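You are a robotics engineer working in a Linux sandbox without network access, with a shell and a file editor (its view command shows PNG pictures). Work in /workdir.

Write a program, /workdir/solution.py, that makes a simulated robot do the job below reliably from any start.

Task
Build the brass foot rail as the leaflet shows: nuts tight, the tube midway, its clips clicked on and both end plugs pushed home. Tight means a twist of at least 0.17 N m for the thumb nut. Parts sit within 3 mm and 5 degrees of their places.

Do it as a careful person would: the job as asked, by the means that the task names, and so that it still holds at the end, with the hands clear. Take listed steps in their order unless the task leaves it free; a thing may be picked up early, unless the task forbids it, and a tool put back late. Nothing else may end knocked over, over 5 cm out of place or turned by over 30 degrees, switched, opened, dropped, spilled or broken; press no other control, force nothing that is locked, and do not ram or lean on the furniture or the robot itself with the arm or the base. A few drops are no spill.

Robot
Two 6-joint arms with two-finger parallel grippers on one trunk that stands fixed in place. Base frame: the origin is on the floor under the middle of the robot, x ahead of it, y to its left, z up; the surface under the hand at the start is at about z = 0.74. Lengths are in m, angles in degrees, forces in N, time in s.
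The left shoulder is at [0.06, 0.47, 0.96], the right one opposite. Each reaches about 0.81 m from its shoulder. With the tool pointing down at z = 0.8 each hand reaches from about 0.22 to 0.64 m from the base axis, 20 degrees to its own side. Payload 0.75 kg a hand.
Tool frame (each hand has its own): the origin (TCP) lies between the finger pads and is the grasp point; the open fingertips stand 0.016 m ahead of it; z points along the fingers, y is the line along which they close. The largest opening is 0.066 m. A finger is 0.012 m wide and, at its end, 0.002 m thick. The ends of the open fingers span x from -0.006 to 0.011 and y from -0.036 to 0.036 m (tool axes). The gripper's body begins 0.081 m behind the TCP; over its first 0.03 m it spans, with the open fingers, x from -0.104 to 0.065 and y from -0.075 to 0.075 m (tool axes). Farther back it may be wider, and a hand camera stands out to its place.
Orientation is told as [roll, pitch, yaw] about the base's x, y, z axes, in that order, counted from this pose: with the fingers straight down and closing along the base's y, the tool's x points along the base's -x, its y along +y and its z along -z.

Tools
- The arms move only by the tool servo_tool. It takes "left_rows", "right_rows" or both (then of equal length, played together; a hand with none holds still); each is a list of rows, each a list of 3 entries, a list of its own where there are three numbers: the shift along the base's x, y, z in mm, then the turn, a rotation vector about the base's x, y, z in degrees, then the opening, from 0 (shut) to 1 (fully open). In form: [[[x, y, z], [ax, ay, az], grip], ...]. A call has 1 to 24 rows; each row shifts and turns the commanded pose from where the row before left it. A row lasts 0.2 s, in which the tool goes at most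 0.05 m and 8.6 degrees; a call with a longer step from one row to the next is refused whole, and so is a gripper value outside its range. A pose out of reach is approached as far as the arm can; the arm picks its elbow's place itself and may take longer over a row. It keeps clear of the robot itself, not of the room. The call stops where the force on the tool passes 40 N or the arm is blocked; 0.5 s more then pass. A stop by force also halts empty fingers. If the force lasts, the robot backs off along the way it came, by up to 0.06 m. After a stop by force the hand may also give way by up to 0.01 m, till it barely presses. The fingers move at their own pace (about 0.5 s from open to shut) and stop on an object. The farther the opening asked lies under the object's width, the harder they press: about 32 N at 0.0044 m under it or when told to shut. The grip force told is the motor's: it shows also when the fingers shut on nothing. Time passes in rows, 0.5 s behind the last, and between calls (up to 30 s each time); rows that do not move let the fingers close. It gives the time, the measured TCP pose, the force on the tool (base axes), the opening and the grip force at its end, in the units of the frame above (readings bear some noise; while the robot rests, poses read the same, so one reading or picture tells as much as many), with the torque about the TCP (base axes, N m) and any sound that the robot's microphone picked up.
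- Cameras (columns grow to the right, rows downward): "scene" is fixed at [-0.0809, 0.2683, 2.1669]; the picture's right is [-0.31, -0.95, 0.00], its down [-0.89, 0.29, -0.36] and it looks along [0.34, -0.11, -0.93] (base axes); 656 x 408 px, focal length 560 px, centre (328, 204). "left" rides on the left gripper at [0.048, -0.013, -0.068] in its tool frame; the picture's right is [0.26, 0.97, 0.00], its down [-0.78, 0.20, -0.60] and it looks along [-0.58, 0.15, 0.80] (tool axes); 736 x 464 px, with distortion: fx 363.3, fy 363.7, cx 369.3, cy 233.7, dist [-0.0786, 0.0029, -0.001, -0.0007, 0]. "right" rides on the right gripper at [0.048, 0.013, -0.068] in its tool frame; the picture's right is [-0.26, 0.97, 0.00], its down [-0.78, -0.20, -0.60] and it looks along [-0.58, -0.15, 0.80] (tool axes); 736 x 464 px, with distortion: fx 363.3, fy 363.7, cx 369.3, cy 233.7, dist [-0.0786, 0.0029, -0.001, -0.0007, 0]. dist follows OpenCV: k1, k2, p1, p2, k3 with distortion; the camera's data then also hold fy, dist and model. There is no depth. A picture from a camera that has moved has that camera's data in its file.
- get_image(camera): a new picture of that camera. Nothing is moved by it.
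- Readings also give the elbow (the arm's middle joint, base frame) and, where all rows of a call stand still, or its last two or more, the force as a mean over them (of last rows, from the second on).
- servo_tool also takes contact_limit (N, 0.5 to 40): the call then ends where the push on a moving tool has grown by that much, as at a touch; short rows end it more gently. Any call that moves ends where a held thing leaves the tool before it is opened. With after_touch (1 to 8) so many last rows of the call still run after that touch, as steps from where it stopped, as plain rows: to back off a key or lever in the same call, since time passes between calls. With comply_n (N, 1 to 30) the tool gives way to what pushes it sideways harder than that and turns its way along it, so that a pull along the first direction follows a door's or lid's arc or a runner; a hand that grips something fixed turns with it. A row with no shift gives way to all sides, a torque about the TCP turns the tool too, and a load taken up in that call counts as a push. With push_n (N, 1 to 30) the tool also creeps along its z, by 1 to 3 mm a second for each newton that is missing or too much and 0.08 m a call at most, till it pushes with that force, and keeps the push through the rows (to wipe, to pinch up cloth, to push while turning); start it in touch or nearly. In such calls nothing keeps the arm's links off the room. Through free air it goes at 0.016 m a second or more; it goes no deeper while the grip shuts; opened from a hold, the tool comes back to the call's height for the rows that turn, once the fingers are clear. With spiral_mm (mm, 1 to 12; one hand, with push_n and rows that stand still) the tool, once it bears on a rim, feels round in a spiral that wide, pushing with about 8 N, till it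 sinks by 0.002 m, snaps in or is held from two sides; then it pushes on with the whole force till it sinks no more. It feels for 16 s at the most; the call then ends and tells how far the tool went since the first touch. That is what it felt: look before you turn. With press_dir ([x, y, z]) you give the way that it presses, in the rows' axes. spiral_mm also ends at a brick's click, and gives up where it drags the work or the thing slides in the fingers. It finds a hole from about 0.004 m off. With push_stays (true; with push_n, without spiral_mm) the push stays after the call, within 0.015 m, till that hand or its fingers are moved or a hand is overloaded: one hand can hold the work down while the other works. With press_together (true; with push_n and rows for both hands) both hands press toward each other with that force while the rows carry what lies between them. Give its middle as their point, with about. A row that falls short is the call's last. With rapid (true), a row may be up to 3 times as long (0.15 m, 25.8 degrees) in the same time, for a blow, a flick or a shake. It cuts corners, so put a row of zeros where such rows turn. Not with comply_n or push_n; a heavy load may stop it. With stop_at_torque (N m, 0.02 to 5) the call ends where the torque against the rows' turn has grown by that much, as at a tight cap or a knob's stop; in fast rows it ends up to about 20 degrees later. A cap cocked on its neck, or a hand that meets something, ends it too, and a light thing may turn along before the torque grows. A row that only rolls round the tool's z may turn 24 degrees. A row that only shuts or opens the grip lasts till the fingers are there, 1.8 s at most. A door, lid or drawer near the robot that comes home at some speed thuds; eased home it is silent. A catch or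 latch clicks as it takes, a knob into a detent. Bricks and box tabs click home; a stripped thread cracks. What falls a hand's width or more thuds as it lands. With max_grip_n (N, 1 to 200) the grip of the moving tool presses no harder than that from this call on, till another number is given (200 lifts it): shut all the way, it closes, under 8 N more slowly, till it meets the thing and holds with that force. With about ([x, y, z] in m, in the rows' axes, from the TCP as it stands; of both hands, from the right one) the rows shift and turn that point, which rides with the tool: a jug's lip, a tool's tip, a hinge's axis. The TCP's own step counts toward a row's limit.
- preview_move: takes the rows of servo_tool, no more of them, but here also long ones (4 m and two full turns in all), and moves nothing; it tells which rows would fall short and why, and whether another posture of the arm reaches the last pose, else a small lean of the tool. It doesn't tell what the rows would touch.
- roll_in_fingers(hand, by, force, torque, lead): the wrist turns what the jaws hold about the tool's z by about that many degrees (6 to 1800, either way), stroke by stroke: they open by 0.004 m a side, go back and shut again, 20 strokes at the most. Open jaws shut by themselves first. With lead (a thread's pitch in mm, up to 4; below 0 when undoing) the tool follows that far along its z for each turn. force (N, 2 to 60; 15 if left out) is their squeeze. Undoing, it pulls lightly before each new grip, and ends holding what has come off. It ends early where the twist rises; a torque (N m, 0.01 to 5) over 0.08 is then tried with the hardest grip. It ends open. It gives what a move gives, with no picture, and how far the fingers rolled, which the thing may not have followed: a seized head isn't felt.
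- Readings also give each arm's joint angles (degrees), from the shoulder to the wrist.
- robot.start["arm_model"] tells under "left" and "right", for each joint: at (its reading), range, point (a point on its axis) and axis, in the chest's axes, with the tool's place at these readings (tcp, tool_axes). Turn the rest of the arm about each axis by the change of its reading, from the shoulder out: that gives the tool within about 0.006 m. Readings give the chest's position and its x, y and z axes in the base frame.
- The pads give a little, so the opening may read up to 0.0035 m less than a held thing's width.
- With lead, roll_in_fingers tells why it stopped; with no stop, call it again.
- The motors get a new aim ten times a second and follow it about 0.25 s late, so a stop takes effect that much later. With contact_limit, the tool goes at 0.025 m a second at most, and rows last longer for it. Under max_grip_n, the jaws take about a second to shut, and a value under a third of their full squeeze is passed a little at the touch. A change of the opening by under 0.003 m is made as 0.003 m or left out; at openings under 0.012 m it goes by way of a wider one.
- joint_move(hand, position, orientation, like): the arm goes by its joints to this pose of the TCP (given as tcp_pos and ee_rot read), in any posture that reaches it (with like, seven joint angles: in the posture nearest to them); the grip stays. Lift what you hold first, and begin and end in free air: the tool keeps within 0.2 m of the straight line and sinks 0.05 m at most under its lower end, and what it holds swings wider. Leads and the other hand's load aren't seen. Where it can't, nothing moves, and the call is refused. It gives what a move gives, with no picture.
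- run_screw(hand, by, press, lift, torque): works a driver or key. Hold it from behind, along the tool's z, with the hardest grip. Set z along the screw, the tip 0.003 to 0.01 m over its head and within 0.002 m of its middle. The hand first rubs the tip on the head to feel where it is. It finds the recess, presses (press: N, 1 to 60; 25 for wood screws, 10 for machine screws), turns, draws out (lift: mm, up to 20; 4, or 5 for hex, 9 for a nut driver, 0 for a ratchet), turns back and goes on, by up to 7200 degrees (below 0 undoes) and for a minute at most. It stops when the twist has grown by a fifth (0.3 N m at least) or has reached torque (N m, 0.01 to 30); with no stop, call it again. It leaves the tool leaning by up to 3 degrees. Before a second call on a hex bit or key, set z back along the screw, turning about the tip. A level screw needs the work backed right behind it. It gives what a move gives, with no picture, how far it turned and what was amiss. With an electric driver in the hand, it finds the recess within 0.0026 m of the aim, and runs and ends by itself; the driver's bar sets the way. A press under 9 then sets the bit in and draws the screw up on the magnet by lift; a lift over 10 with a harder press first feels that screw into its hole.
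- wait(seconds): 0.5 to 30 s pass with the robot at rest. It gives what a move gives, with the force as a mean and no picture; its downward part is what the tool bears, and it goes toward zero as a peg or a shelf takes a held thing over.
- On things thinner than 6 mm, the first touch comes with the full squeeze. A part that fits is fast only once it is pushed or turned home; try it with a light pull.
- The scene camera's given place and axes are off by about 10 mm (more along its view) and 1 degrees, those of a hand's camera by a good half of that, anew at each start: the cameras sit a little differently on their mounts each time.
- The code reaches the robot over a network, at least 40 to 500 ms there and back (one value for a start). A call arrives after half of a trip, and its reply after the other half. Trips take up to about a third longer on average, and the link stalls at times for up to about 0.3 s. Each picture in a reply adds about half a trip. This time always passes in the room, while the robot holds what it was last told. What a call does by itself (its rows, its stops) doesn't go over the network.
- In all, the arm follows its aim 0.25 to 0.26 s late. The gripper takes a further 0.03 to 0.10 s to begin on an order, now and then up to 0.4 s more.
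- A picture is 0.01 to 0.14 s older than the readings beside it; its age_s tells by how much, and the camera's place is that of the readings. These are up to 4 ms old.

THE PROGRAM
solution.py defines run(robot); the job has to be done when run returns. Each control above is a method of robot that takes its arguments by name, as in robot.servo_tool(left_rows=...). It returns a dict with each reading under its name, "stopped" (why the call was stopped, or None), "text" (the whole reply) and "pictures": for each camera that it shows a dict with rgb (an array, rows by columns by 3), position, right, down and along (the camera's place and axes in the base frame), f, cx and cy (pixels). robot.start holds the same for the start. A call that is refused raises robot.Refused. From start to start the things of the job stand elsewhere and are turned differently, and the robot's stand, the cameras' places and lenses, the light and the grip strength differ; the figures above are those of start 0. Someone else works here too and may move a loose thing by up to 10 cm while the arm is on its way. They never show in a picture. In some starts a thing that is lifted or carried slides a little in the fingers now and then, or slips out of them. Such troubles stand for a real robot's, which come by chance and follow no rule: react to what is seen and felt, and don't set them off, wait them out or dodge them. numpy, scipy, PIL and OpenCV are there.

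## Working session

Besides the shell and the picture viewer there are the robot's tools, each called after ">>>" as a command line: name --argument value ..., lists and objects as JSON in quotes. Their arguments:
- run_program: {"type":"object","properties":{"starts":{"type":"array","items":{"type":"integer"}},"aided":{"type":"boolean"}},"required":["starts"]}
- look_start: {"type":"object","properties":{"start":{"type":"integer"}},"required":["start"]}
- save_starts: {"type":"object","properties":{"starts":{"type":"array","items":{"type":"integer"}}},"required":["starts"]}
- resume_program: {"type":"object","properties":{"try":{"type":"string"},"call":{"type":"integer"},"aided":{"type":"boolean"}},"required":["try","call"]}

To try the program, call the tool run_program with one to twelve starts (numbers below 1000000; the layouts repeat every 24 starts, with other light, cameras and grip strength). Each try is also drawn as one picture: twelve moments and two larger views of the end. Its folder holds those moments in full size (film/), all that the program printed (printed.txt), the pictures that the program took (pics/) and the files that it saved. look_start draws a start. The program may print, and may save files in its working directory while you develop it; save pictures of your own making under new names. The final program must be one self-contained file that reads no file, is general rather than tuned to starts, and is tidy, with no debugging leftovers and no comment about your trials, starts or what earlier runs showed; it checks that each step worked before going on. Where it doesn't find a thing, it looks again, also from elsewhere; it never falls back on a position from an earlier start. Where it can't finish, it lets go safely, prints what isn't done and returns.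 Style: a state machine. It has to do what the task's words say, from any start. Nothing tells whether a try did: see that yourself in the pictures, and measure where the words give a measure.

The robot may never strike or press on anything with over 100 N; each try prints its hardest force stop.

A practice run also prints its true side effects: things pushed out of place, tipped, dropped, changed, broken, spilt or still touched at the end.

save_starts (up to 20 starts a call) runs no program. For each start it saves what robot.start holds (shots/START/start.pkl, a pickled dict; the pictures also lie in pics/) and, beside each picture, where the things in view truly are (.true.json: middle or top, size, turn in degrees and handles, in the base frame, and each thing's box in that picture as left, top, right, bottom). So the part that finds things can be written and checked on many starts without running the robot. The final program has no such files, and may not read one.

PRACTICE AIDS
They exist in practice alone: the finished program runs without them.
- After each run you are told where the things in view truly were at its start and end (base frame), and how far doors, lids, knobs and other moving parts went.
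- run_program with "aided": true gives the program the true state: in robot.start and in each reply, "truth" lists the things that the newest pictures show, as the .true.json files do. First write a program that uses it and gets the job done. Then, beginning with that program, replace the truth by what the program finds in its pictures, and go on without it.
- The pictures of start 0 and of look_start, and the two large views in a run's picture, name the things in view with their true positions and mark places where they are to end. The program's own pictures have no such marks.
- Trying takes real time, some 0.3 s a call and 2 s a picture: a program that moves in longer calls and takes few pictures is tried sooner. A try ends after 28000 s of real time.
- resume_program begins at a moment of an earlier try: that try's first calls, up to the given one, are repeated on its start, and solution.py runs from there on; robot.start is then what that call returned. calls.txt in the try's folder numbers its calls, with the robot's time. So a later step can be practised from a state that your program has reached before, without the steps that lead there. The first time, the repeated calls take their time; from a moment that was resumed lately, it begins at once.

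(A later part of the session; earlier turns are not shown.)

```bash
cd /workdir; ls -R runs/004_start0 | head -60; head -c 3000 runs/004_start0/printed.txt; cat runs/004_start0/calls.txt | head -20
```

```text
runs/004_start0:
calls.txt
film
film.png
log.pkl
pics
printed.txt
solution.py

runs/004_start0/film:
00_0s.png
01_4s.png
02_4s.png
03_10s.png
04_15s.png
05_21s.png
06_21s.png
07_26s.png
08_31s.png
09_37s.png
10_37s.png
11_38s.png

runs/004_start0/pics:
000_left.json
000_left.png
000_right.json
000_right.png
000_scene.json
000_scene.png
003_scene.json
003_scene.png
005_left.json
005_left.png
007_left.json
007_left.png
010_left.json
010_left.png
012_left.json
012_left.png
014_left.json
014_left.png
016_left.json
016_left.png
018_left.json
018_left.png
['stopped', 'text', 'clock', 'left_tcp_pos', 'left_ee_rot', 'left_wrist_force', 'left_wrist_torque', 'left_gripper_width', 'left_grasp_force', 'left_joint angles', 'left_elbow', 'right_tcp_pos', 'right_ee_rot', 'right_wrist_force', 'right_wrist_torque', 'right_gripper_width', 'right_grasp_force', 'right_joint angles', 'right_elbow', 'chest position', 'chest axes', 'truth', 'pictures', 'arm_model']
[{'name': 'oak block', 'centre': [0.361, 0.494, 0.749], 'size': [0.14, 0.05, 0.019], 'yaw': -170.0, 'tilt': 0, 'foot_top_z': [0.74, 0.759]}, {'name': 'rail bracket', 'centre': [0.354, -0.321, 0.766], 'size': [0.128, 0.056, 0.052], 'yaw': 84.0, 'tilt': 0, 'foot_top_z': [0.74, 0.792]}, {'name': 'oak block', 'centre': [0.481, 0.334, 0.749], 'size': [0.14, 0.05, 0.019], 'yaw': -6.0, 'tilt': 0, 'foot_top_z': [0.74, 0.759]}, {'name': 'rail bracket', 'centre': [0.634, -0.275, 0.766], 'size': [0.128, 0.056, 0.052], 'yaw': -19.0, 'tilt': 0, 'foot_top_z': [0.74, 0.792]}, {'name': 'brass tube', 'centre': [0.33, 0.07, 0.771], 'size': [0.038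, 0.038, 0.44], 'yaw': 180.0, 'tilt': 90, 'foot_top_z': [0.752, 0.79]}, {'name': 'end plug', 'centre': [0.494, -0.229, 0.762], 'size': [0.038, 0.038, 0.045], 'yaw': 51.0, 'tilt': 0, 'foot_top_z': [0.74, 0.785]}, {'name': 'end plug', 'centre': [0.545, -0.39, 0.762], 'size': [0.038, 0.038, 0.045], 'yaw': -135.0, 'tilt': 0, 'foot_top_z': [0.74, 0.785]}, {'name': 'thumb nut', 'centre': [0.263, 0.152, 0.746], 'size': [0.022, 0.021, 0.012], 'yaw': 33.0, 'tilt': 0, 'foot_top_z': [0.74, 0.752]}, {'name': 'thumb nut', 'centre': [0.62, -0.119, 0.746], 'size': [0.022, 0.021, 0.012], 'yaw': 6.0, 'tilt': 0, 'foot_top_z': [0.74, 0.752]}, {'name': 'thumb nut', 'centre': [0.414, -0.075, 0.746], 'size': [0.022, 0.021, 0.012], 'yaw': 20.0, 'tilt': 0, 'foot_top_z': [0.74, 0.752]}, {'name': 'thumb nut', 'centre': [0.434, 0.203, 0.746], 'size': [0.022, 0.021, 0.012], 'yaw': -53.0, 'tilt': 0, 'foot_top_z': [0.74, 0.752]}, {'name': 'saddle clip', 'centre': [0.638, 0.413, 0.757], 'size': [0.024, 0.056, 0.034], 'yaw': -98.0, 'tilt': 0, 'foot_top_z': [0.74, 0.774]}, {'name': 'saddle clip', 'centre': [0.549, 0.537, 0.757], 'size': [0.024, 0.056, 0.034], 'yaw': 62.0, 'tilt': 0, 'foot_top_z': [0.74, 0.774]}]
['Refused', 'start']
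clock: 2.4
left_tcp_pos: [0.3588, 0.214, 1.0489]
left_ee_rot: [0.9, 1.0, -0.2]
left_wrist_force: [-1.7, 2.4, -1.6]
left_wrist_torque: [-0.03, -0.09, 0.04]
left_gripper_width: 0.0661
left_grasp_force: 0.1
left_joint angles: [40.6, 7.5, 0.0, 82.7, 0.0, 91.2, 40.3]
left_elbow: [0.1349, 0.406, 1.2499]
right_tcp_pos: [0.3005, -0.4496, 1.0566]
right_ee_rot: [0.9, 0.2, -0.3]
right_wrist_force: [6.2, 1.2, 4.4]
right_wrist_torque: [-0.07, 0.1, -0.05]
right_gripper_width: 0.0661
right_grasp_force: 0.1
right_joint angles: [4.2, -22.2, 0.0, 112.9, 0.9, 89.5, 4.4]
right_elbow: [0.0021, -0.4741, 1.2599]
right joints allow a turn about the tool's z of: [170.0, -170.0]
chest position: [-0.0002, -0.0, 0.96]
chest axes: [[1.0, 0.0, 0.0], [0.0, 1.0, 0.1 2.4 s servo_tool
2 4.3 s servo_tool
3 4.4 s get_image
4 7.0 s servo_tool
5 7.0 s get_image
6 8.9 s servo_tool
7 9.0 s get_image
8 10.2 s servo_tool
9 10.2 s get_image
10 11.7 s servo_tool
11 11.8 s get_image
12 13.1 s servo_tool
13 13.1 s get_image
14 14.3 s servo_tool
15 14.4 s get_image
16 15.2 s servo_tool
17 15.2 s get_image
18 17.0 s servo_tool
19 17.7 s servo_tool
20 18.5 s servo_tool
```

View /workdir/runs/004_start0/film.png

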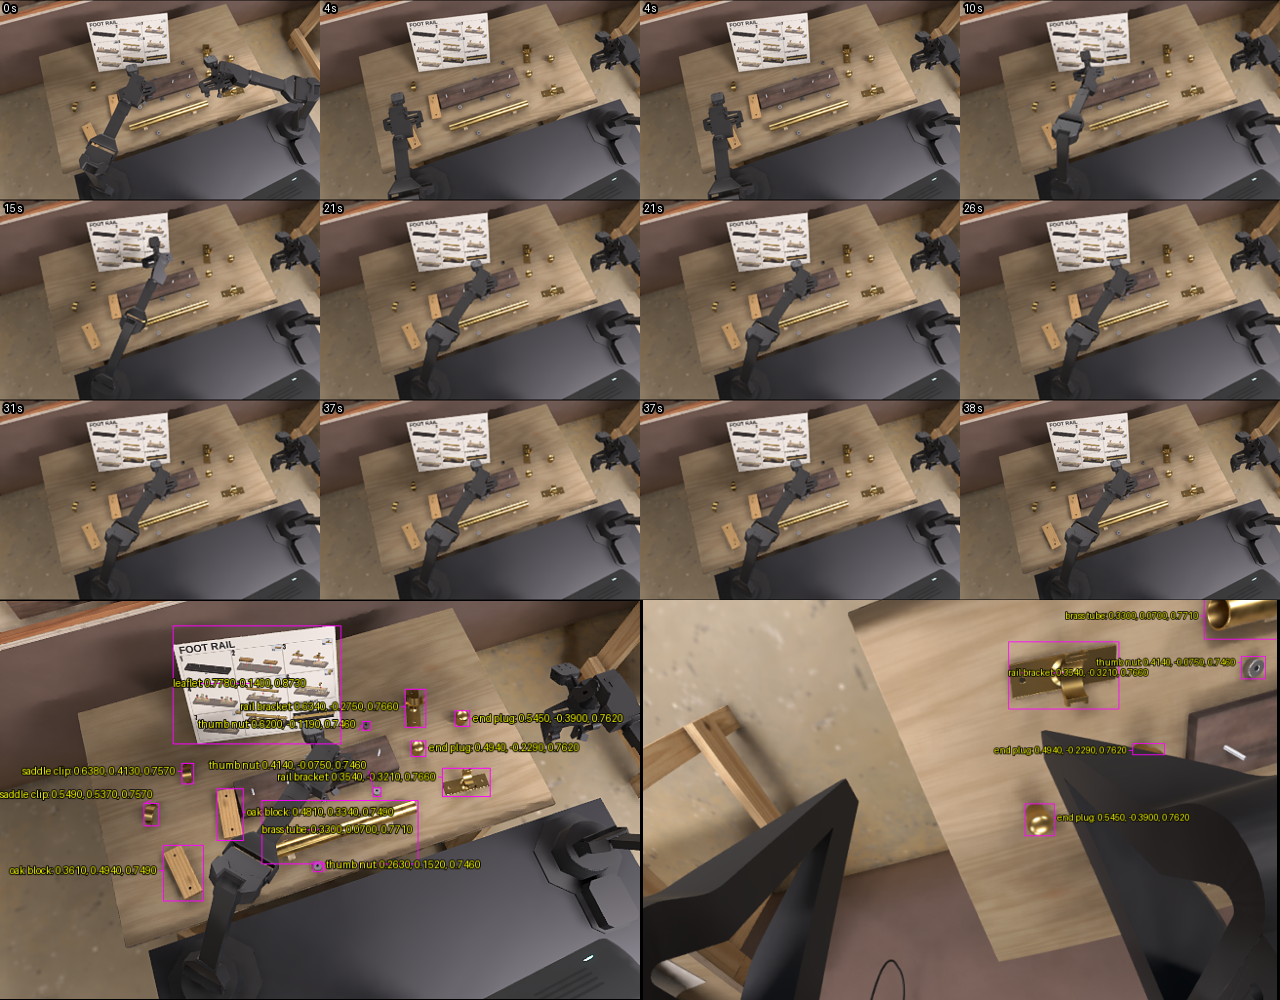

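```bash
cd /workdir; python3 -c "
import cv2,numpy as np
L=[cv2.rotate(cv2.imread(f'runs/004_start0/pics/{n:03d}_left.png'),cv2.ROTATE_180) for n in (5,7,10,12,14,16)]
cv2.imwrite('v/a.png',np.vstack([np.hstack(L[i:i+2]) for i in (0,2,4)]))"
```

```text
(no output)
```

View /workdir/v/a.png

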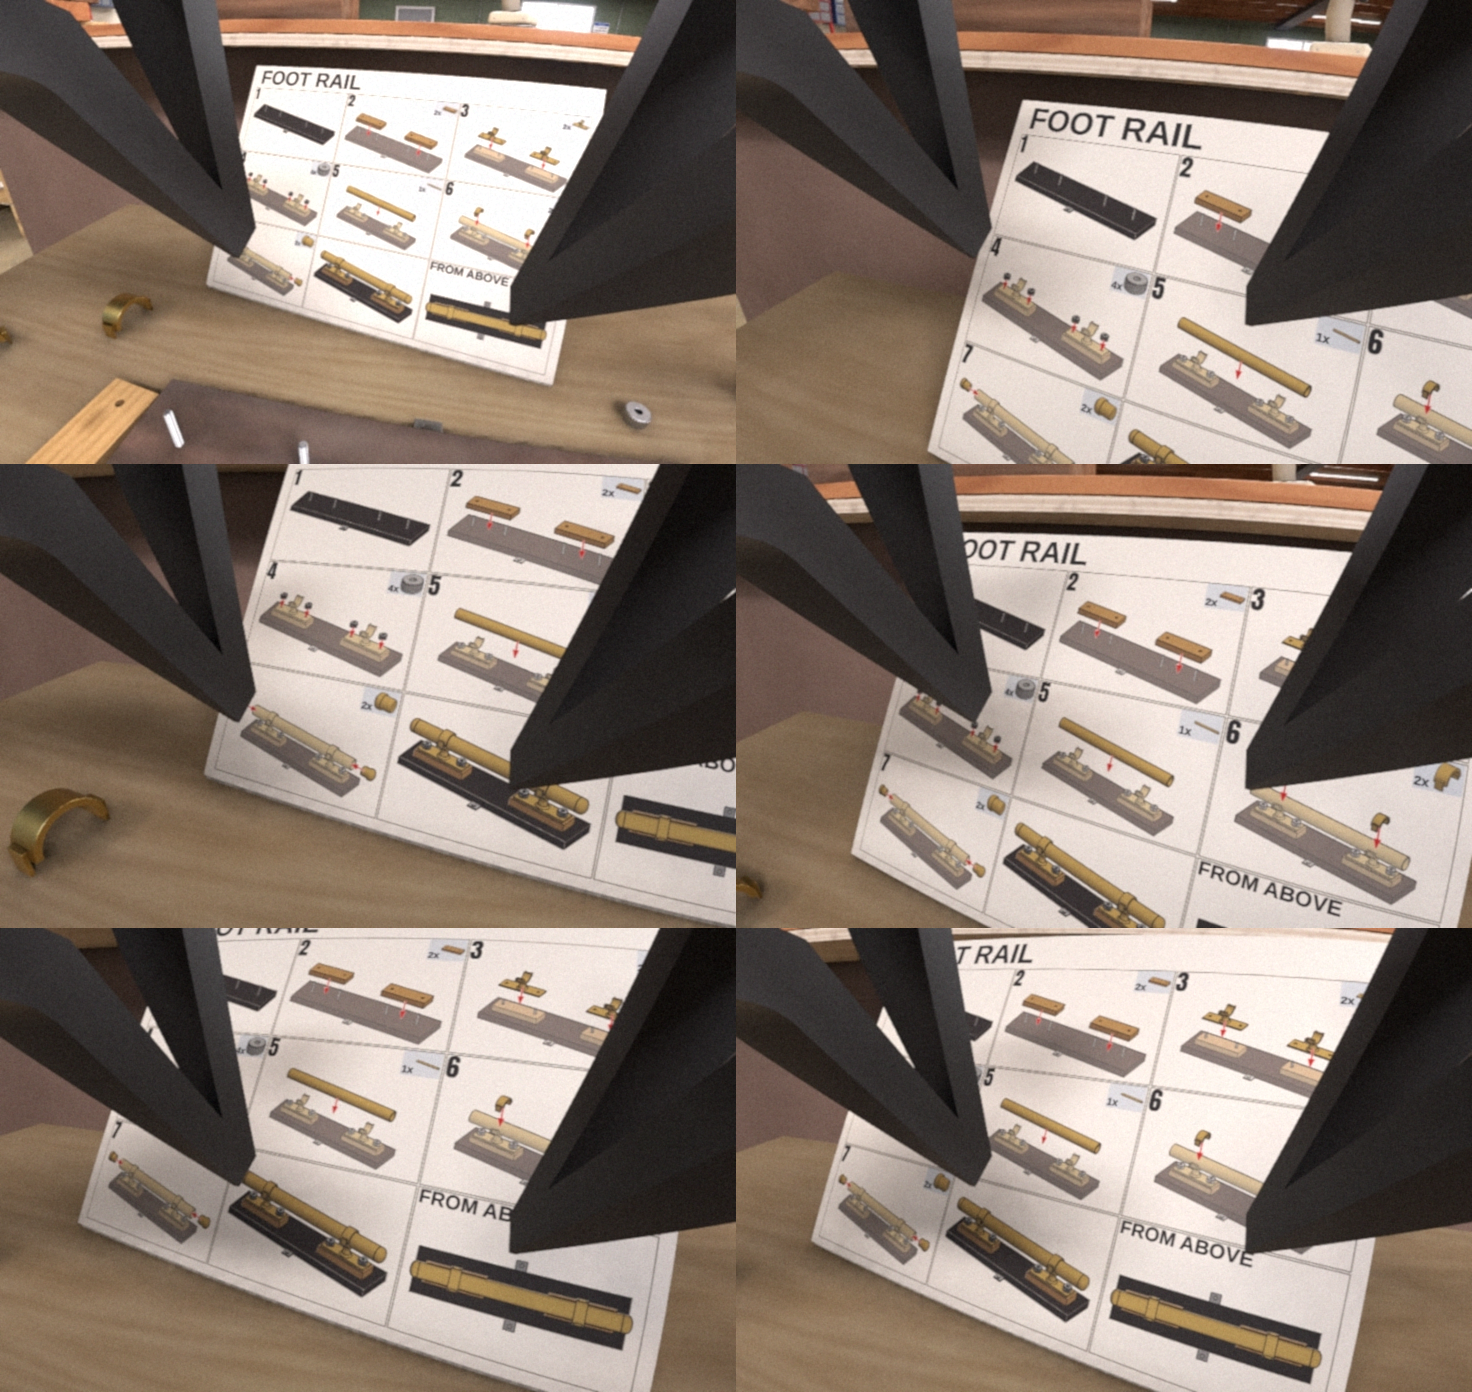

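```bash
cd /workdir; cat > dev/base1.py <<'E'
import numpy as np, pickle, time
from scipy.spatial.transform import Rotation as Rot
R0=np.diag([-1.,1,-1])
def rpy(r,p,y): return Rot.from_euler('xyz',[r,p,y],degrees=True).as_matrix()@R0
def torpy(R): return Rot.from_matrix(R@R0.T).as_euler('xyz',degrees=True)
def rv(v): return Rot.from_rotvec(v,degrees=True).as_matrix()
def tov(R): return Rot.from_matrix(R).as_rotvec(degrees=True)
class Kin:
    def __init__(s,m,chest):
        k=[0,1,3,4,5,6]
        s.at=np.array(m['at'])[k]; s.pt=np.array(m['point'])[k]+chest; s.ax=np.array(m['axis'])[k]
        s.ax/=np.linalg.norm(s.ax,axis=1)[:,None]
        s.p=np.array(m['tcp'])+chest; s.R=Rot.from_matrix(np.array(m['tool_axes']).T).as_matrix()
    def fk(s,q):
        R=np.eye(3); t=np.zeros(3); A=[];P=[]
        for i in range(6):
            A.append(R@s.ax[i]); P.append(R@s.pt[i]+t)
            Ri=rv(s.ax[i]*(q[i]-s.at[i])); t=t+R@(s.pt[i]-Ri@s.pt[i]); R=R@Ri
        p=R@s.p+t; A=np.array(A);P=np.array(P)
        J=np.vstack([np.cross(A,p-P).T*np.pi/180,A.T])
        return p,R@s.R,J
    def ik(s,p,R,q):
        q=np.array(q,float)
        for _ in range(30):
            a,Ra,J=s.fk(q); e=np.r_[p-a,tov(R@Ra.T)]; W=np.array([300,300,300,1,1,1.])
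            JW=J*W[:,None]; d=np.linalg.solve(JW.T@JW+1e-4*np.eye(6),JW.T@(e*W)); q+=d*min(1,15/max(abs(d).max(),1e-9))
            if abs(d).max()<1e-4: break
        return q
class B:
    def __init__(s,robot):
        s.r=robot; s.last=dict(robot.start); s.log=[]
        s.kin={h:Kin(robot.start['arm_model'][h],np.array([0,0,.96])) for h in ('left','right')}
        s.cp={h:s.pos(h) for h in s.kin}; s.cR={h:s.rot(h) for h in s.kin}; s.g={h:1.0 for h in s.kin}
    def upd(s,d,show=False):
        s.last.update(d)
        if show: print(d['text'])
        return d
    def pos(s,h): return np.array(s.last[h+'_tcp_pos'])
    def rot(s,h): return rpy(*s.last[h+'_ee_rot'])
    def qread(s,h): return np.array(s.last[h+'_joint angles'])[[0,1,3,4,5,6]]
    def q(s,h): return s.kin[h].ik(s.pos(h),s.rot(h),s.qread(h))
    def qc(s,h): return s.kin[h].ik(s.cp[h],s.cR[h],s.qread(h))
    def jmove(s,h,p,R,show=False):
        r=s.upd(s.r.joint_move(hand=h,position=list(map(float,p)),orientation=list(map(float,torpy(R)))),show)
        s.cp[h]=np.array(p,float); s.cR[h]=R; s.rep(h,r); return r
    def rep(s,h,r):
        print(h[0],'cmd',np.round(s.cp[h],4),'err',np.round((s.pos(h)-s.cp[h])*1e3,1),np.round(tov(s.rot(h)@s.cR[h].T),1),'dq',np.round(s.q(h)-s.qc(h),2),'F',s.last[h+'_wrist_force'],'w',s.last[h+'_gripper_width'],r['stopped'],s.last['clock'])
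    def move(s,h,p,R=None,g=None,step=0.04,show=False,still=0,quiet=False,**kw):
        if R is None: R=s.cR[h]
        if g is not None: s.g[h]=g
        d=np.array(p)-s.cp[h]; w=tov(R@s.cR[h].T)
        n=int(max(1,np.ceil(np.linalg.norm(d)/step),np.ceil(np.linalg.norm(w)/8)))
        rows=[[list(d*1000/n),list(w/n),s.g[h]]]*n+[[[0,0,0],[0,0,0],s.g[h]]]*still
        for i in range(0,len(rows),24):
            r=s.upd(s.r.servo_tool(**{h+'_rows':rows[i:i+24]},**kw),show)
            if r['stopped']: break
        s.cp[h]=np.array(p,float); s.cR[h]=R
        if not quiet: s.rep(h,r)
        return r
    def img(s,c,tag=None,show=False):
        r=s.upd(s.r.get_image(camera=c),show); s.log.append((c,tag,dict(s.last))); return r
    def save(s):
        pickle.dump(s.log,open('log.pkl','wb'))
np.set_printoptions(suppress=True,linewidth=200)
E
cat dev/base1.py > solution.py; cat >> solution.py <<'E'
def run(robot):
    b=B(robot); t0=time.time()
    r=robot.preview_move(left_rows=[[[0,0,0],[0,0,0],1],[[300,-300,-200],[0,0,0],1]]); print(r)
    b.move('left',b.cp['left'])
    b.move('right',[0.3,-0.45,1.05],rpy(0,0,0))
    b.jmove('left',[0.45,0.2,0.87],rpy(0,0,0),show=True)
    h='left'; k=b.kin[h]
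    q0=b.qc(h)
    for j in range(6):
        print('joint',j)
        for d in (3,2.5,2,1.5,1,0,-3,-2.5,-2,-1.5,-1,0):
            q=q0.copy(); q[j]+=d
            p,R,_=k.fk(q); r=b.move(h,p,R,quiet=True)
            print(d,np.round(b.q(h)-q0,2),b.last['left_wrist_force'],b.last['left_wrist_torque'],r['stopped'])
    print('wall',time.time()-t0,b.last['clock'])
    b.upd(robot.wait(seconds=20)); b.rep(h,r)
    print('wall',time.time()-t0,b.last['clock'])
    b.img('left')
    print('wall',time.time()-t0,b.last['clock'])
    b.img('scene')
    print('wall',time.time()-t0,b.last['clock'])
    b.save()
E
```

```text
(no output)
```

>>> run_program --starts '[0,1,2,3]' --aided true

```text
start 0: the program ran to its end; ended at 80 s after 79 calls; force stops 0; side effects: none; picture: runs/005_start0/film.png
truly, at the start (base frame, m): oak block middle [0.361, 0.494, 0.749], turned -170.0 degrees; rail bracket middle [0.354, -0.321, 0.766], turned 84.0 degrees; oak block middle [0.481, 0.334, 0.749], turned -6.0 degrees; rail bracket middle [0.634, -0.275, 0.766], turned -19.0 degrees; brass tube middle [0.33, 0.07, 0.771], turned 180.0 degrees; end plug middle [0.494, -0.229, 0.762], turned 51.0 degrees; end plug middle [0.545, -0.39, 0.762], turned -135.0 degrees; thumb nut middle [0.263, 0.152, 0.746], turned 33.0 degrees; thumb nut middle [0.62, -0.119, 0.746], turned 6.0 degrees; thumb nut middle [0.414, -0.075, 0.746], turned 20.0 degrees; thumb nut middle [0.434, 0.203, 0.746], turned -53.0 degrees; saddle clip middle [0.638, 0.413, 0.757], turned -98.0 degrees; saddle clip middle [0.549, 0.537, 0.757], turned 62.0 degrees
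truly, at the end (base frame, m): oak block middle [0.361, 0.494, 0.749], turned -170.0 degrees; rail bracket middle [0.354, -0.321, 0.766], turned 84.0 degrees; oak block middle [0.481, 0.334, 0.749], turned -6.0 degrees; rail bracket middle [0.634, -0.275, 0.766], turned -19.0 degrees; brass tube middle [0.33, 0.07, 0.771], turned 180.0 degrees; end plug middle [0.494, -0.229, 0.762], turned 51.0 degrees; end plug middle [0.545, -0.39, 0.762], turned -135.0 degrees; thumb nut middle [0.263, 0.152, 0.746], turned 33.0 degrees; thumb nut middle [0.62, -0.119, 0.746], turned 6.0 degrees; thumb nut middle [0.414, -0.075, 0.746], turned 20.0 degrees; thumb nut middle [0.434, 0.203, 0.746], turned -53.0 degrees; saddle clip middle [0.638, 0.413, 0.757], turned -98.0 degrees; saddle clip middle [0.549, 0.537, 0.757], turned 62.0 degrees; leaflet middle [0.778, 0.14, 0.873], turned -100.0 degrees
9 -1.87  0.11 -0.03] [-3.1, 2.6, 0.7] [0.0, -0.09, -0.08] None
-1 [-0.1   0.79  0.46 -1.26  0.27  0.01] [-2.5, 2.7, 1.4] [0.08, -0.03, -0.01] None
0 [-0.09  0.69  0.63 -0.12  0.1   0.05] [-4.1, 2.8, 1.4] [0.13, 0.01, -0.04] None
joint 4
3 [-0.1   0.75  0.53 -0.04  2.88  0.04] [-3.1, 2.2, 0.0] [-0.09, -0.05, -0.07] None
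2.5 [-0.11  0.76  0.53 -0.01  2.73  0.03] [-1.2, 1.5, 0.7] [0.1, 0.05, -0.01] None
2 [-0.1   0.71  0.59 -0.03  2.   -0.04] [2.4, -0.8, 0.4] [0.02, 0.11, -0.05] None
1.5 [-0.1   0.77  0.51 -0.03  2.02 -0.03] [-6.3, 5.0, 0.0] [0.05, -0.02, -0.02] None
1 [-0.11  0.76  0.5   0.02  1.4  -0.05] [-2.7, 1.6, 0.0] [0.01, 0.15, -0.02] None
0 [-0.07  0.78  0.46 -0.15  0.31  0.08] [-1.1, 0.5, 0.4] [0.0, 0.11, -0.07] None
-3 [-0.08  0.79  0.45  0.09 -2.88 -0.03] [1.3, -1.6, 1.8] [0.1, 0.01, 0.02] None
-2.5 [-0.07  0.77  0.5  -0.06 -2.94  0.04] [4.5, -1.8, 0.1] [-0.09, 0.0, -0.05] None
-2 [-0.07  0.76  0.56 -0.11 -2.34  0.08] [2.3, -0.6, 0.7] [-0.12, -0.01, -0.05] None
-1.5 [-0.03  0.75  0.58  0.08 -1.75  0.13] [-1.8, 2.3, 0.2] [-0.04, -0.12, 0.06] None
-1 [-0.09  0.74  0.6   0.1  -1.04 -0.03] [-3.0, 2.2, -0.2] [-0.09, -0.02, 0.01] None
0 [-0.07  0.81  0.49  0.02 -0.22  0.02] [-2.0, 0.3, 0.8] [-0.11, -0.07, 0.01] None
joint 5
3 [-0.09  0.8   0.51  0.1   0.13  2.56] [-4.4, 3.5, 0.5] [-0.12, -0.03, -0.1] None
2.5 [-0.07  0.81  0.47 -0.03  0.    2.74] [-0.3, -0.6, 1.3] [0.1, 0.07, 0.09] None
2 [-0.07  0.76  0.56  0.05 -0.1   2.3 ] [-3.0, 1.6, 0.3] [0.02, -0.13, 0.03] None
1.5 [-0.05  0.78  0.52  0.1  -0.    1.8 ] [-2.7, 1.6, 1.3] [0.07, 0.06, 0.11] None
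1 [-0.06  0.84  0.45 -0.06 -0.    1.65] [-3.3, 2.7, -0.1] [-0.1, -0.05, 0.15] None
0 [-0.06  0.78  0.54 -0.   -0.1   0.13] [-3.3, 2.1, 0.2] [-0.02, -0.13, 0.07] None
-3 [-0.1   0.81  0.49  0.1   0.17 -2.95] [-3.3, 1.6, -0.4] [0.01, -0.13, 0.06] None
-2.5 [-0.06  0.79  0.53  0.07 -0.06 -2.9 ] [0.3, -0.8, 1.1] [0.08, 0.08, 0.05] None
-2 [-0.05  0.79  0.53  0.05  0.07 -2.38] [0.8, 0.4, 0.9] [-0.01, 0.1, -0.08] None
-1.5 [-0.11  0.81  0.47 -0.02  0.16 -1.81] [-4.1, 3.7, -0.1] [-0.01, -0.11, -0.15] None
-1 [-0.06  0.83  0.41 -0.04 -0.02 -1.55] [2.6, -1.4, 0.7] [0.1, 0.03, -0.12] None
0 [-0.09  0.79  0.49  0.14 -0.03 -0.35] [0.2, -0.6, -0.2] [0.0, -0.13, -0.16] None
wall 63.786067962646484 59.5
l cmd [0.45 0.2  0.87] err [-3.1  2.7 -9.4] [ 0.7  1.2 -0.1] dq [-0.1   0.9   0.42  0.11  0.07 -0.25] F [-1.2, 0.7, 0.6] w 0.0661 None 80.1
wall 77.45572853088379 80.1
wall 79.52375435829163 80.1
wall 80.48114514350891 80.1

start 1: the program ran to its end; ended at 107 s after 79 calls; force stops 0; side effects: none; picture: runs/005_start1/film.png
truly, at the start (base frame, m): oak block middle [0.303, 0.236, 0.749], turned -103.0 degrees; rail bracket middle [0.385, -0.436, 0.766], turned -131.0 degrees; oak block middle [0.68, 0.263, 0.749], turned 65.0 degrees; rail bracket middle [0.591, -0.26, 0.766], turned 92.0 degrees; brass tube middle [0.33, -0.13, 0.771], turned 180.0 degrees; end plug middle [0.695, -0.419, 0.762], turned -55.0 degrees; end plug middle [0.589, -0.46, 0.762], turned 131.0 degrees; thumb nut middle [0.272, -0.131, 0.746], turned 173.0 degrees; thumb nut middle [0.434, -0.025, 0.746], turned 12.0 degrees; thumb nut middle [0.385, -0.303, 0.746], turned 61.0 degrees; thumb nut middle [0.39, -0.021, 0.746], turned -111.0 degrees; saddle clip middle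 [0.396, 0.189, 0.757], turned -173.0 degrees; saddle clip middle [0.419, 0.272, 0.757], turned 134.0 degrees
truly, at the end (base frame, m): oak block middle [0.303, 0.236, 0.749], turned -103.0 degrees; rail bracket middle [0.385, -0.436, 0.766], turned -131.0 degrees; oak block middle [0.68, 0.263, 0.749], turned 65.0 degrees; rail bracket middle [0.591, -0.26, 0.766], turned 92.0 degrees; brass tube middle [0.33, -0.13, 0.771], turned 180.0 degrees; end plug middle [0.695, -0.419, 0.762], turned -55.0 degrees; end plug middle [0.589, -0.46, 0.762], turned 131.0 degrees; thumb nut middle [0.272, -0.131, 0.746], turned 173.0 degrees; thumb nut middle [0.434, -0.025, 0.746], turned 12.0 degrees; thumb nut middle [0.385, -0.303, 0.746], turned 61.0 degrees; thumb nut middle [0.39, -0.021, 0.746], turned -111.0 degrees; saddle clip middle [0.396, 0.189, 0.757], turned -173.0 degrees; saddle clip middle [0.419, 0.272, 0.757], turned 134.0 degrees; leaflet middle [0.749, -0.065, 0.873], turned -93.0 degrees
3 -0.09] [-1.6, 1.3, 1.0] [-0.01, -0.08, 0.05] None
-1 [-0.11  0.75  0.56 -1.11 -0.13 -0.05] [-3.9, 3.7, 0.5] [0.0, -0.12, 0.03] None
0 [-0.09  0.76  0.52 -0.2  -0.32 -0.01] [1.1, -1.2, 1.7] [0.09, 0.03, -0.08] None
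joint 4
3 [-0.1   0.7   0.66  0.01  2.52 -0.06] [1.3, -0.3, -0.1] [-0.06, -0.06, -0.03] None
2.5 [-0.1   0.75  0.61  0.07  2.61 -0.09] [-3.1, 2.7, 1.1] [0.09, 0.03, -0.02] None
2 [-0.1   0.76  0.6   0.12  1.97 -0.09] [-0.5, 0.7, 0.7] [0.07, 0.12, 0.0] None
1.5 [-0.07  0.78  0.55 -0.01  1.48  0.  ] [-0.8, 1.1, 0.7] [0.0, 0.13, -0.06] None
1 [-0.08  0.77  0.57  0.01  0.96 -0.11] [1.3, -0.5, 1.0] [0.01, 0.1, -0.02] None
0 [-0.04  0.76  0.58  0.09  0.18  0.01] [-2.5, 1.5, 0.5] [0.05, 0.05, 0.02] None
-3 [-0.1   0.75  0.58  0.13 -2.75 -0.07] [-2.5, 2.6, 0.3] [0.03, 0.12, 0.03] None
-2.5 [-0.06  0.8   0.51 -0.09 -2.84 -0.03] [2.0, -1.2, -0.2] [-0.12, -0.01, -0.05] None
-2 [-0.08  0.72  0.66 -0.02 -2.47 -0.07] [1.4, -0.7, 0.6] [0.04, -0.05, -0.07] None
-1.5 [-0.08  0.75  0.62 -0.03 -1.6  -0.07] [-2.7, 2.8, -0.3] [0.07, -0.09, -0.02] None
-1 [-0.07  0.73  0.66  0.01 -1.03 -0.07] [-3.2, 1.5, 0.3] [0.01, -0.08, -0.01] None
0 [-0.04  0.8   0.59 -0.01 -0.53 -0.04] [1.7, -1.8, 0.1] [0.02, -0.13, -0.02] None
joint 5
3 [-0.07  0.79  0.55 -0.03 -0.06  2.84] [-0.5, 0.7, 1.0] [-0.01, 0.07, -0.02] None
2.5 [-0.04  0.8   0.53 -0.01 -0.19  2.66] [1.2, -1.4, -0.1] [0.05, 0.03, 0.05] None
2 [-0.05  0.78  0.59 -0.1  -0.17  2.58] [-0.8, 1.3, 0.5] [-0.11, -0.04, 0.13] None
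1.5 [-0.05  0.83  0.5  -0.13  0.01  2.19] [-3.6, 2.6, -0.1] [-0.14, -0.04, 0.11] None
1 [-0.04  0.8   0.56 -0.04 -0.21  1.37] [0.2, -1.0, 0.8] [0.06, -0.01, 0.07] None
0 [-0.02  0.81  0.55 -0.07 -0.22  0.2 ] [1.6, -1.3, 0.9] [0.09, -0.01, 0.03] None
-3 [-0.04  0.82  0.53 -0.16 -0.08 -2.28] [-3.0, 2.0, -0.2] [-0.09, -0.07, 0.09] None
-2.5 [-0.02  0.82  0.54 -0.12 -0.22 -2.27] [1.1, -0.2, 1.4] [0.09, 0.01, -0.03] None
-2 [-0.04  0.79  0.61 -0.03 -0.32 -2.33] [1.6, -1.3, 1.4] [0.11, 0.01, 0.04] None
-1.5 [-0.05  0.84  0.52 -0.02 -0.28 -1.85] [1.1, -0.7, 1.2] [0.1, 0.03, -0.16] None
-1 [-0.05  0.85  0.52 -0.1  -0.24 -1.51] [-0.9, 0.7, 0.2] [-0.08, -0.04, -0.01] None
0 [-0.05  0.88  0.47  0.02 -0.27 -0.26] [1.3, -0.4, 0.5] [0.09, 0.02, -0.11] None
wall 88.72089409828186 85.0
l cmd [0.45 0.2  0.87] err [ -3.    2.5 -10.1] [ 0.6  0.9 -0.1] dq [-0.05  0.81  0.73  0.02 -0.45 -0.16] F [-0.1, -0.1, 0.0] w 0.0659 None 105.9
wall 104.66934275627136 105.9
wall 106.85586309432983 105.9
wall 108.00407528877258 105.9

start 2: the program ran to its end; ended at 80 s after 79 calls; force stops 0; side effects: none; picture: runs/005_start2/film.png
truly, at the start (base frame, m): oak block middle [0.326, 0.455, 0.749], turned 113.0 degrees; rail bracket middle [0.449, -0.229, 0.766], turned 75.0 degrees; oak block middle [0.502, 0.378, 0.749], turned 70.0 degrees; rail bracket middle [0.328, -0.254, 0.766], turned 72.0 degrees; brass tube middle [0.33, 0.07, 0.771], turned 180.0 degrees; end plug middle [0.581, -0.042, 0.762], turned -64.0 degrees; end plug middle [0.449, -0.358, 0.762], turned -28.0 degrees; thumb nut middle [0.266, 0.194, 0.746], turned -82.0 degrees; thumb nut middle [0.275, -0.018, 0.746], turned 13.0 degrees; thumb nut middle [0.576, 0.133, 0.746], turned 53.0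 degrees; thumb nut middle [0.387, 0.011, 0.746], turned 61.0 degrees; saddle clip middle [0.427, 0.212, 0.757], turned 56.0 degrees; saddle clip middle [0.671, 0.495, 0.757], turned -96.0 degrees; leaflet middle [0.779, 0.119, 0.873], turned -97.0 degrees
truly, at the end (base frame, m): oak block middle [0.326, 0.455, 0.749], turned 113.0 degrees; rail bracket middle [0.449, -0.229, 0.766], turned 75.0 degrees; oak block middle [0.502, 0.378, 0.749], turned 70.0 degrees; rail bracket middle [0.328, -0.254, 0.766], turned 72.0 degrees; brass tube middle [0.33, 0.07, 0.771], turned 180.0 degrees; end plug middle [0.581, -0.042, 0.762], turned -64.0 degrees; end plug middle [0.449, -0.358, 0.762], turned -28.0 degrees; thumb nut middle [0.266, 0.194, 0.746], turned -82.0 degrees; thumb nut middle [0.275, -0.018, 0.746], turned 13.0 degrees; thumb nut middle [0.576, 0.133, 0.746], turned 53.0 degrees; thumb nut middle [0.387, 0.011, 0.746], turned 61.0 degrees; saddle clip middle [0.427, 0.212, 0.757], turned 56.0 degrees; saddle clip middle [0.671, 0.495, 0.757], turned -96.0 degrees; leaflet middle [0.779, 0.119, 0.873], turned -97.0 degrees
 0.7   0.59 -1.76 -0.08 -0.05] [-2.8, 1.5, 1.3] [0.03, -0.11, -0.03] None
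-1 [-0.08  0.69  0.63 -1.39 -0.33 -0.  ] [1.2, -0.7, 1.3] [0.09, -0.05, 0.02] None
0 [-0.08  0.73  0.52 -0.29 -0.22 -0.06] [1.7, -1.1, 0.8] [0.09, 0.02, -0.08] None
joint 4
3 [-0.12  0.73  0.51  0.1   2.59 -0.12] [2.8, -1.2, 0.4] [-0.05, -0.06, 0.0] None
2.5 [-0.07  0.7   0.59 -0.03  2.37 -0.11] [0.7, 0.3, 0.3] [0.07, 0.03, 0.0] None
2 [-0.06  0.69  0.65 -0.09  1.88 -0.06] [1.4, -1.3, 1.5] [0.05, 0.02, -0.01] None
1.5 [-0.09  0.73  0.59 -0.04  1.62 -0.11] [-2.7, 0.6, 0.2] [0.06, 0.06, -0.05] None
1 [-0.06  0.71  0.58 -0.05  1.3  -0.07] [-3.4, 2.8, 1.3] [0.05, 0.08, -0.03] None
0 [-0.05  0.75  0.58 -0.04  0.03 -0.05] [0.3, -0.1, 0.6] [0.09, -0.01, 0.0] None
-3 [-0.08  0.74  0.58  0.04 -2.67 -0.11] [-2.1, 1.6, 1.1] [0.1, 0.04, 0.02] None
-2.5 [-0.07  0.8   0.5  -0.09 -2.82 -0.05] [1.2, -0.7, 0.0] [-0.09, -0.02, 0.03] None
-2 [-0.08  0.7   0.66  0.02 -2.22 -0.09] [-0.9, 1.6, 1.0] [0.01, -0.11, -0.01] None
-1.5 [-0.09  0.77  0.54  0.09 -1.36 -0.13] [-3.1, 2.1, 0.5] [0.0, -0.06, 0.0] None
-1 [-0.08  0.7   0.61 -0.03 -1.17 -0.07] [-0.9, 2.8, -0.3] [-0.09, -0.03, -0.03] None
0 [-0.08  0.76  0.51  0.08 -0.47 -0.12] [3.4, -2.5, 1.2] [0.03, -0.08, 0.02] None
joint 5
3 [-0.07  0.77  0.54 -0.16 -0.19  2.89] [2.3, -0.9, 0.5] [0.04, 0.04, -0.08] None
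2.5 [-0.1   0.75  0.6   0.1   0.09  2.55] [-4.1, 2.8, 0.4] [-0.03, -0.1, 0.05] None
2 [-0.06  0.81  0.45  0.05 -0.04  2.32] [0.1, -0.9, 1.7] [0.04, 0.05, 0.08] None
1.5 [-0.05  0.8   0.49 -0.05 -0.01  1.76] [-3.1, 2.2, 1.0] [-0.11, -0.02, 0.12] None
1 [-0.05  0.8   0.49 -0.05 -0.01  1.76] [-1.8, 2.5, -0.4] [-0.09, -0.03, 0.11] None
0 [-0.04  0.77  0.54 -0.11  0.11  0.7 ] [-3.0, 1.9, 0.4] [-0.11, -0.02, 0.16] None
-3 [-0.03  0.8   0.52 -0.13 -0.19 -2.58] [2.4, 0.1, 1.0] [0.0, 0.09, 0.07] None
-2.5 [-0.05  0.77  0.59  0.11  0.12 -2.6 ] [-5.6, 3.9, -0.3] [0.02, -0.08, 0.07] None
-2 [-0.06  0.81  0.48  0.09 -0.05 -2.4 ] [0.1, -0.3, 0.2] [0.03, 0.06, -0.1] None
-1.5 [-0.05  0.79  0.53  0.02 -0.01 -1.56] [-2.3, 2.6, 0.5] [-0.09, -0.05, -0.02] None
-1 [-0.05  0.79  0.53  0.02 -0.01 -1.46] [-1.7, 1.8, -0.3] [-0.09, -0.06, -0.06] None
0 [-0.06  0.82  0.47 -0.02 -0.07 -0.36] [0.6, 0.3, 0.8] [0.02, 0.04, -0.08] None
wall 65.46201658248901 59.4
l cmd [0.45 0.2  0.87] err [-3.2  2.7 -9.6] [ 0.7  1.  -0.2] dq [-0.04  0.8   0.63 -0.01 -0.21 -0.24] F [0.4, 0.6, 0.6] w 0.0661 None 80.0
wall 78.4681384563446 80.0
wall 80.71101474761963 80.0
wall 81.76275825500488 80.0

start 3: the program ran to its end; ended at 89 s after 79 calls; force stops 0; side effects: none; picture: runs/005_start3/film.png
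truly, at the start (base frame, m): oak block middle [0.442, 0.43, 0.749], turned -114.0 degrees; rail bracket middle [0.307, -0.296, 0.766], turned -90.0 degrees; oak block middle [0.68, 0.492, 0.749], turned -120.0 degrees; rail bracket middle [0.583, -0.428, 0.766], turned 47.0 degrees; brass tube middle [0.33, 0.07, 0.771], turned 180.0 degrees; end plug middle [0.51, -0.24, 0.762], turned 165.0 degrees; end plug middle [0.429, -0.392, 0.762], turned -13.0 degrees; thumb nut middle [0.271, 0.227, 0.746], turned 142.0 degrees; thumb nut middle [0.407, 0.037, 0.746], turned 9.0 degrees; thumb nut middle [0.589, 0.149, 0.746], turned -11.0 degrees; thumb nut middle [0.271, 0.058, 0.746], turned -158.0 degrees; saddle clip middle [0.424, 0.273, 0.757], turned -112.0 degrees; saddle clip middle [0.545, 0.501, 0.757], turned 32.0 degrees
truly, at the end (base frame, m): oak block middle [0.442, 0.43, 0.749], turned -114.0 degrees; rail bracket middle [0.307, -0.296, 0.766], turned -90.0 degrees; oak block middle [0.68, 0.492, 0.749], turned -120.0 degrees; rail bracket middle [0.583, -0.428, 0.766], turned 47.0 degrees; brass tube middle [0.33, 0.07, 0.771], turned 180.0 degrees; end plug middle [0.51, -0.24, 0.762], turned 165.0 degrees; end plug middle [0.429, -0.392, 0.762], turned -13.0 degrees; thumb nut middle [0.271, 0.227, 0.746], turned 142.0 degrees; thumb nut middle [0.407, 0.037, 0.746], turned 9.0 degrees; thumb nut middle [0.589, 0.149, 0.746], turned -11.0 degrees; thumb nut middle [0.271, 0.058, 0.746], turned -158.0 degrees; saddle clip middle [0.424, 0.273, 0.757], turned -112.0 degrees; saddle clip middle [0.545, 0.501, 0.757], turned 32.0 degrees; leaflet middle [0.744, 0.139, 0.873], turned -92.0 degrees
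.01  0.04] [-1.7, 1.6, 0.3] [-0.01, -0.12, 0.01] None
-1 [-0.13  0.77  0.51 -1.33 -0.21  0.02] [2.9, -0.3, 2.7] [0.08, 0.04, -0.01] None
0 [-0.16  0.74  0.57 -0.16 -0.12  0.  ] [-0.2, 0.3, 1.4] [0.08, -0.01, -0.08] None
joint 4
3 [-0.17  0.81  0.47  0.13  2.76 -0.08] [0.4, 0.6, 0.5] [0.02, -0.06, -0.02] None
2.5 [-0.15  0.8   0.55 -0.05  2.45  0.01] [-0.8, 0.9, 1.0] [-0.01, 0.07, -0.1] None
2 [-0.15  0.81  0.51  0.1   2.14 -0.04] [-1.0, 0.9, 0.0] [0.08, 0.0, 0.04] None
1.5 [-0.14  0.78  0.55  0.21  1.58 -0.05] [-2.9, 1.2, 1.0] [0.05, 0.04, 0.01] None
1 [-0.12  0.86  0.4   0.08  1.48  0.02] [-3.0, 2.4, 0.7] [0.1, 0.06, 0.04] None
0 [-0.16  0.76  0.54  0.18  0.17 -0.04] [-1.1, -0.2, 0.3] [0.02, 0.08, 0.01] None
-3 [-0.14  0.82  0.44  0.06 -2.75  0.02] [1.5, -0.1, 0.5] [0.01, 0.05, -0.03] None
-2.5 [-0.13  0.77  0.55  0.03 -3.04  0.04] [2.5, -2.2, 0.9] [-0.03, -0.03, -0.02] None
-2 [-0.15  0.82  0.53 -0.05 -2.29 -0.04] [1.2, -1.1, -0.1] [-0.05, -0.04, -0.06] None
-1.5 [-0.15  0.81  0.54  0.09 -1.77 -0.09] [1.6, -0.3, 0.3] [-0.01, -0.12, -0.04] None
-1 [-0.11  0.82  0.52  0.15 -1.32  0.02] [1.3, -0.9, 0.5] [-0.03, -0.05, -0.02] None
0 [-0.11  0.83  0.5   0.08 -0.16  0.05] [1.6, 0.2, 1.2] [-0.01, -0.11, -0.06] None
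joint 5
3 [-0.1   0.76  0.66  0.11 -0.13  2.15] [0.5, 1.4, 0.8] [-0.06, -0.09, -0.1] None
2.5 [-0.09  0.82  0.59  0.09  0.03  2.17] [-3.4, 1.3, -0.3] [-0.03, -0.08, -0.11] None
2 [-0.1   0.81  0.6  -0.04 -0.13  2.21] [-3.2, 2.6, 0.1] [-0.04, -0.02, 0.07] None
1.5 [-0.13  0.8   0.56 -0.    0.14  2.06] [-2.9, 1.8, -0.6] [-0.02, -0.06, 0.08] None
1 [-0.11  0.84  0.51 -0.23  0.05  1.77] [-2.4, 0.4, 0.8] [0.01, 0.12, 0.12] None
0 [-0.12  0.87  0.42  0.13  0.09  0.32] [-1.0, 0.5, 0.7] [0.07, 0.01, 0.04] None
-3 [-0.11  0.87  0.45 -0.01 -0.01 -2.42] [-0.4, 0.2, 0.8] [-0.01, -0.01, 0.09] None
-2.5 [-0.13  0.88  0.43  0.05  0.08 -2.56] [-0.4, -0.1, -0.3] [-0.06, -0.08, 0.01] None
-2 [-0.1   0.9   0.43 -0.02  0.34 -2.4 ] [-3.5, 3.3, -0.3] [-0.08, -0.04, -0.15] None
-1.5 [-0.11  0.86  0.5  -0.11  0.14 -1.57] [-2.2, 2.5, 1.2] [0.01, 0.11, -0.07] None
-1 [-0.09  0.87  0.48 -0.17  0.07 -1.43] [1.8, -0.1, 0.9] [0.02, 0.09, -0.11] None
0 [-0.12  0.87  0.53  0.02 -0.32 -0.14] [2.9, -2.2, 0.3] [-0.01, 0.1, -0.11] None
wall 72.82925701141357 68.3
l cmd [0.45 0.2  0.87] err [ -2.7   2.9 -10.2] [ 0.8  1.  -0. ] dq [-0.06  0.94  0.52 -0.1  -0.18 -0.03] F [-0.4, 0.2, 0.5] w 0.0661 None 88.9
wall 89.0348732471466 88.9
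wall 91.13242745399475 88.9
wall 92.35037660598755 88.9
```

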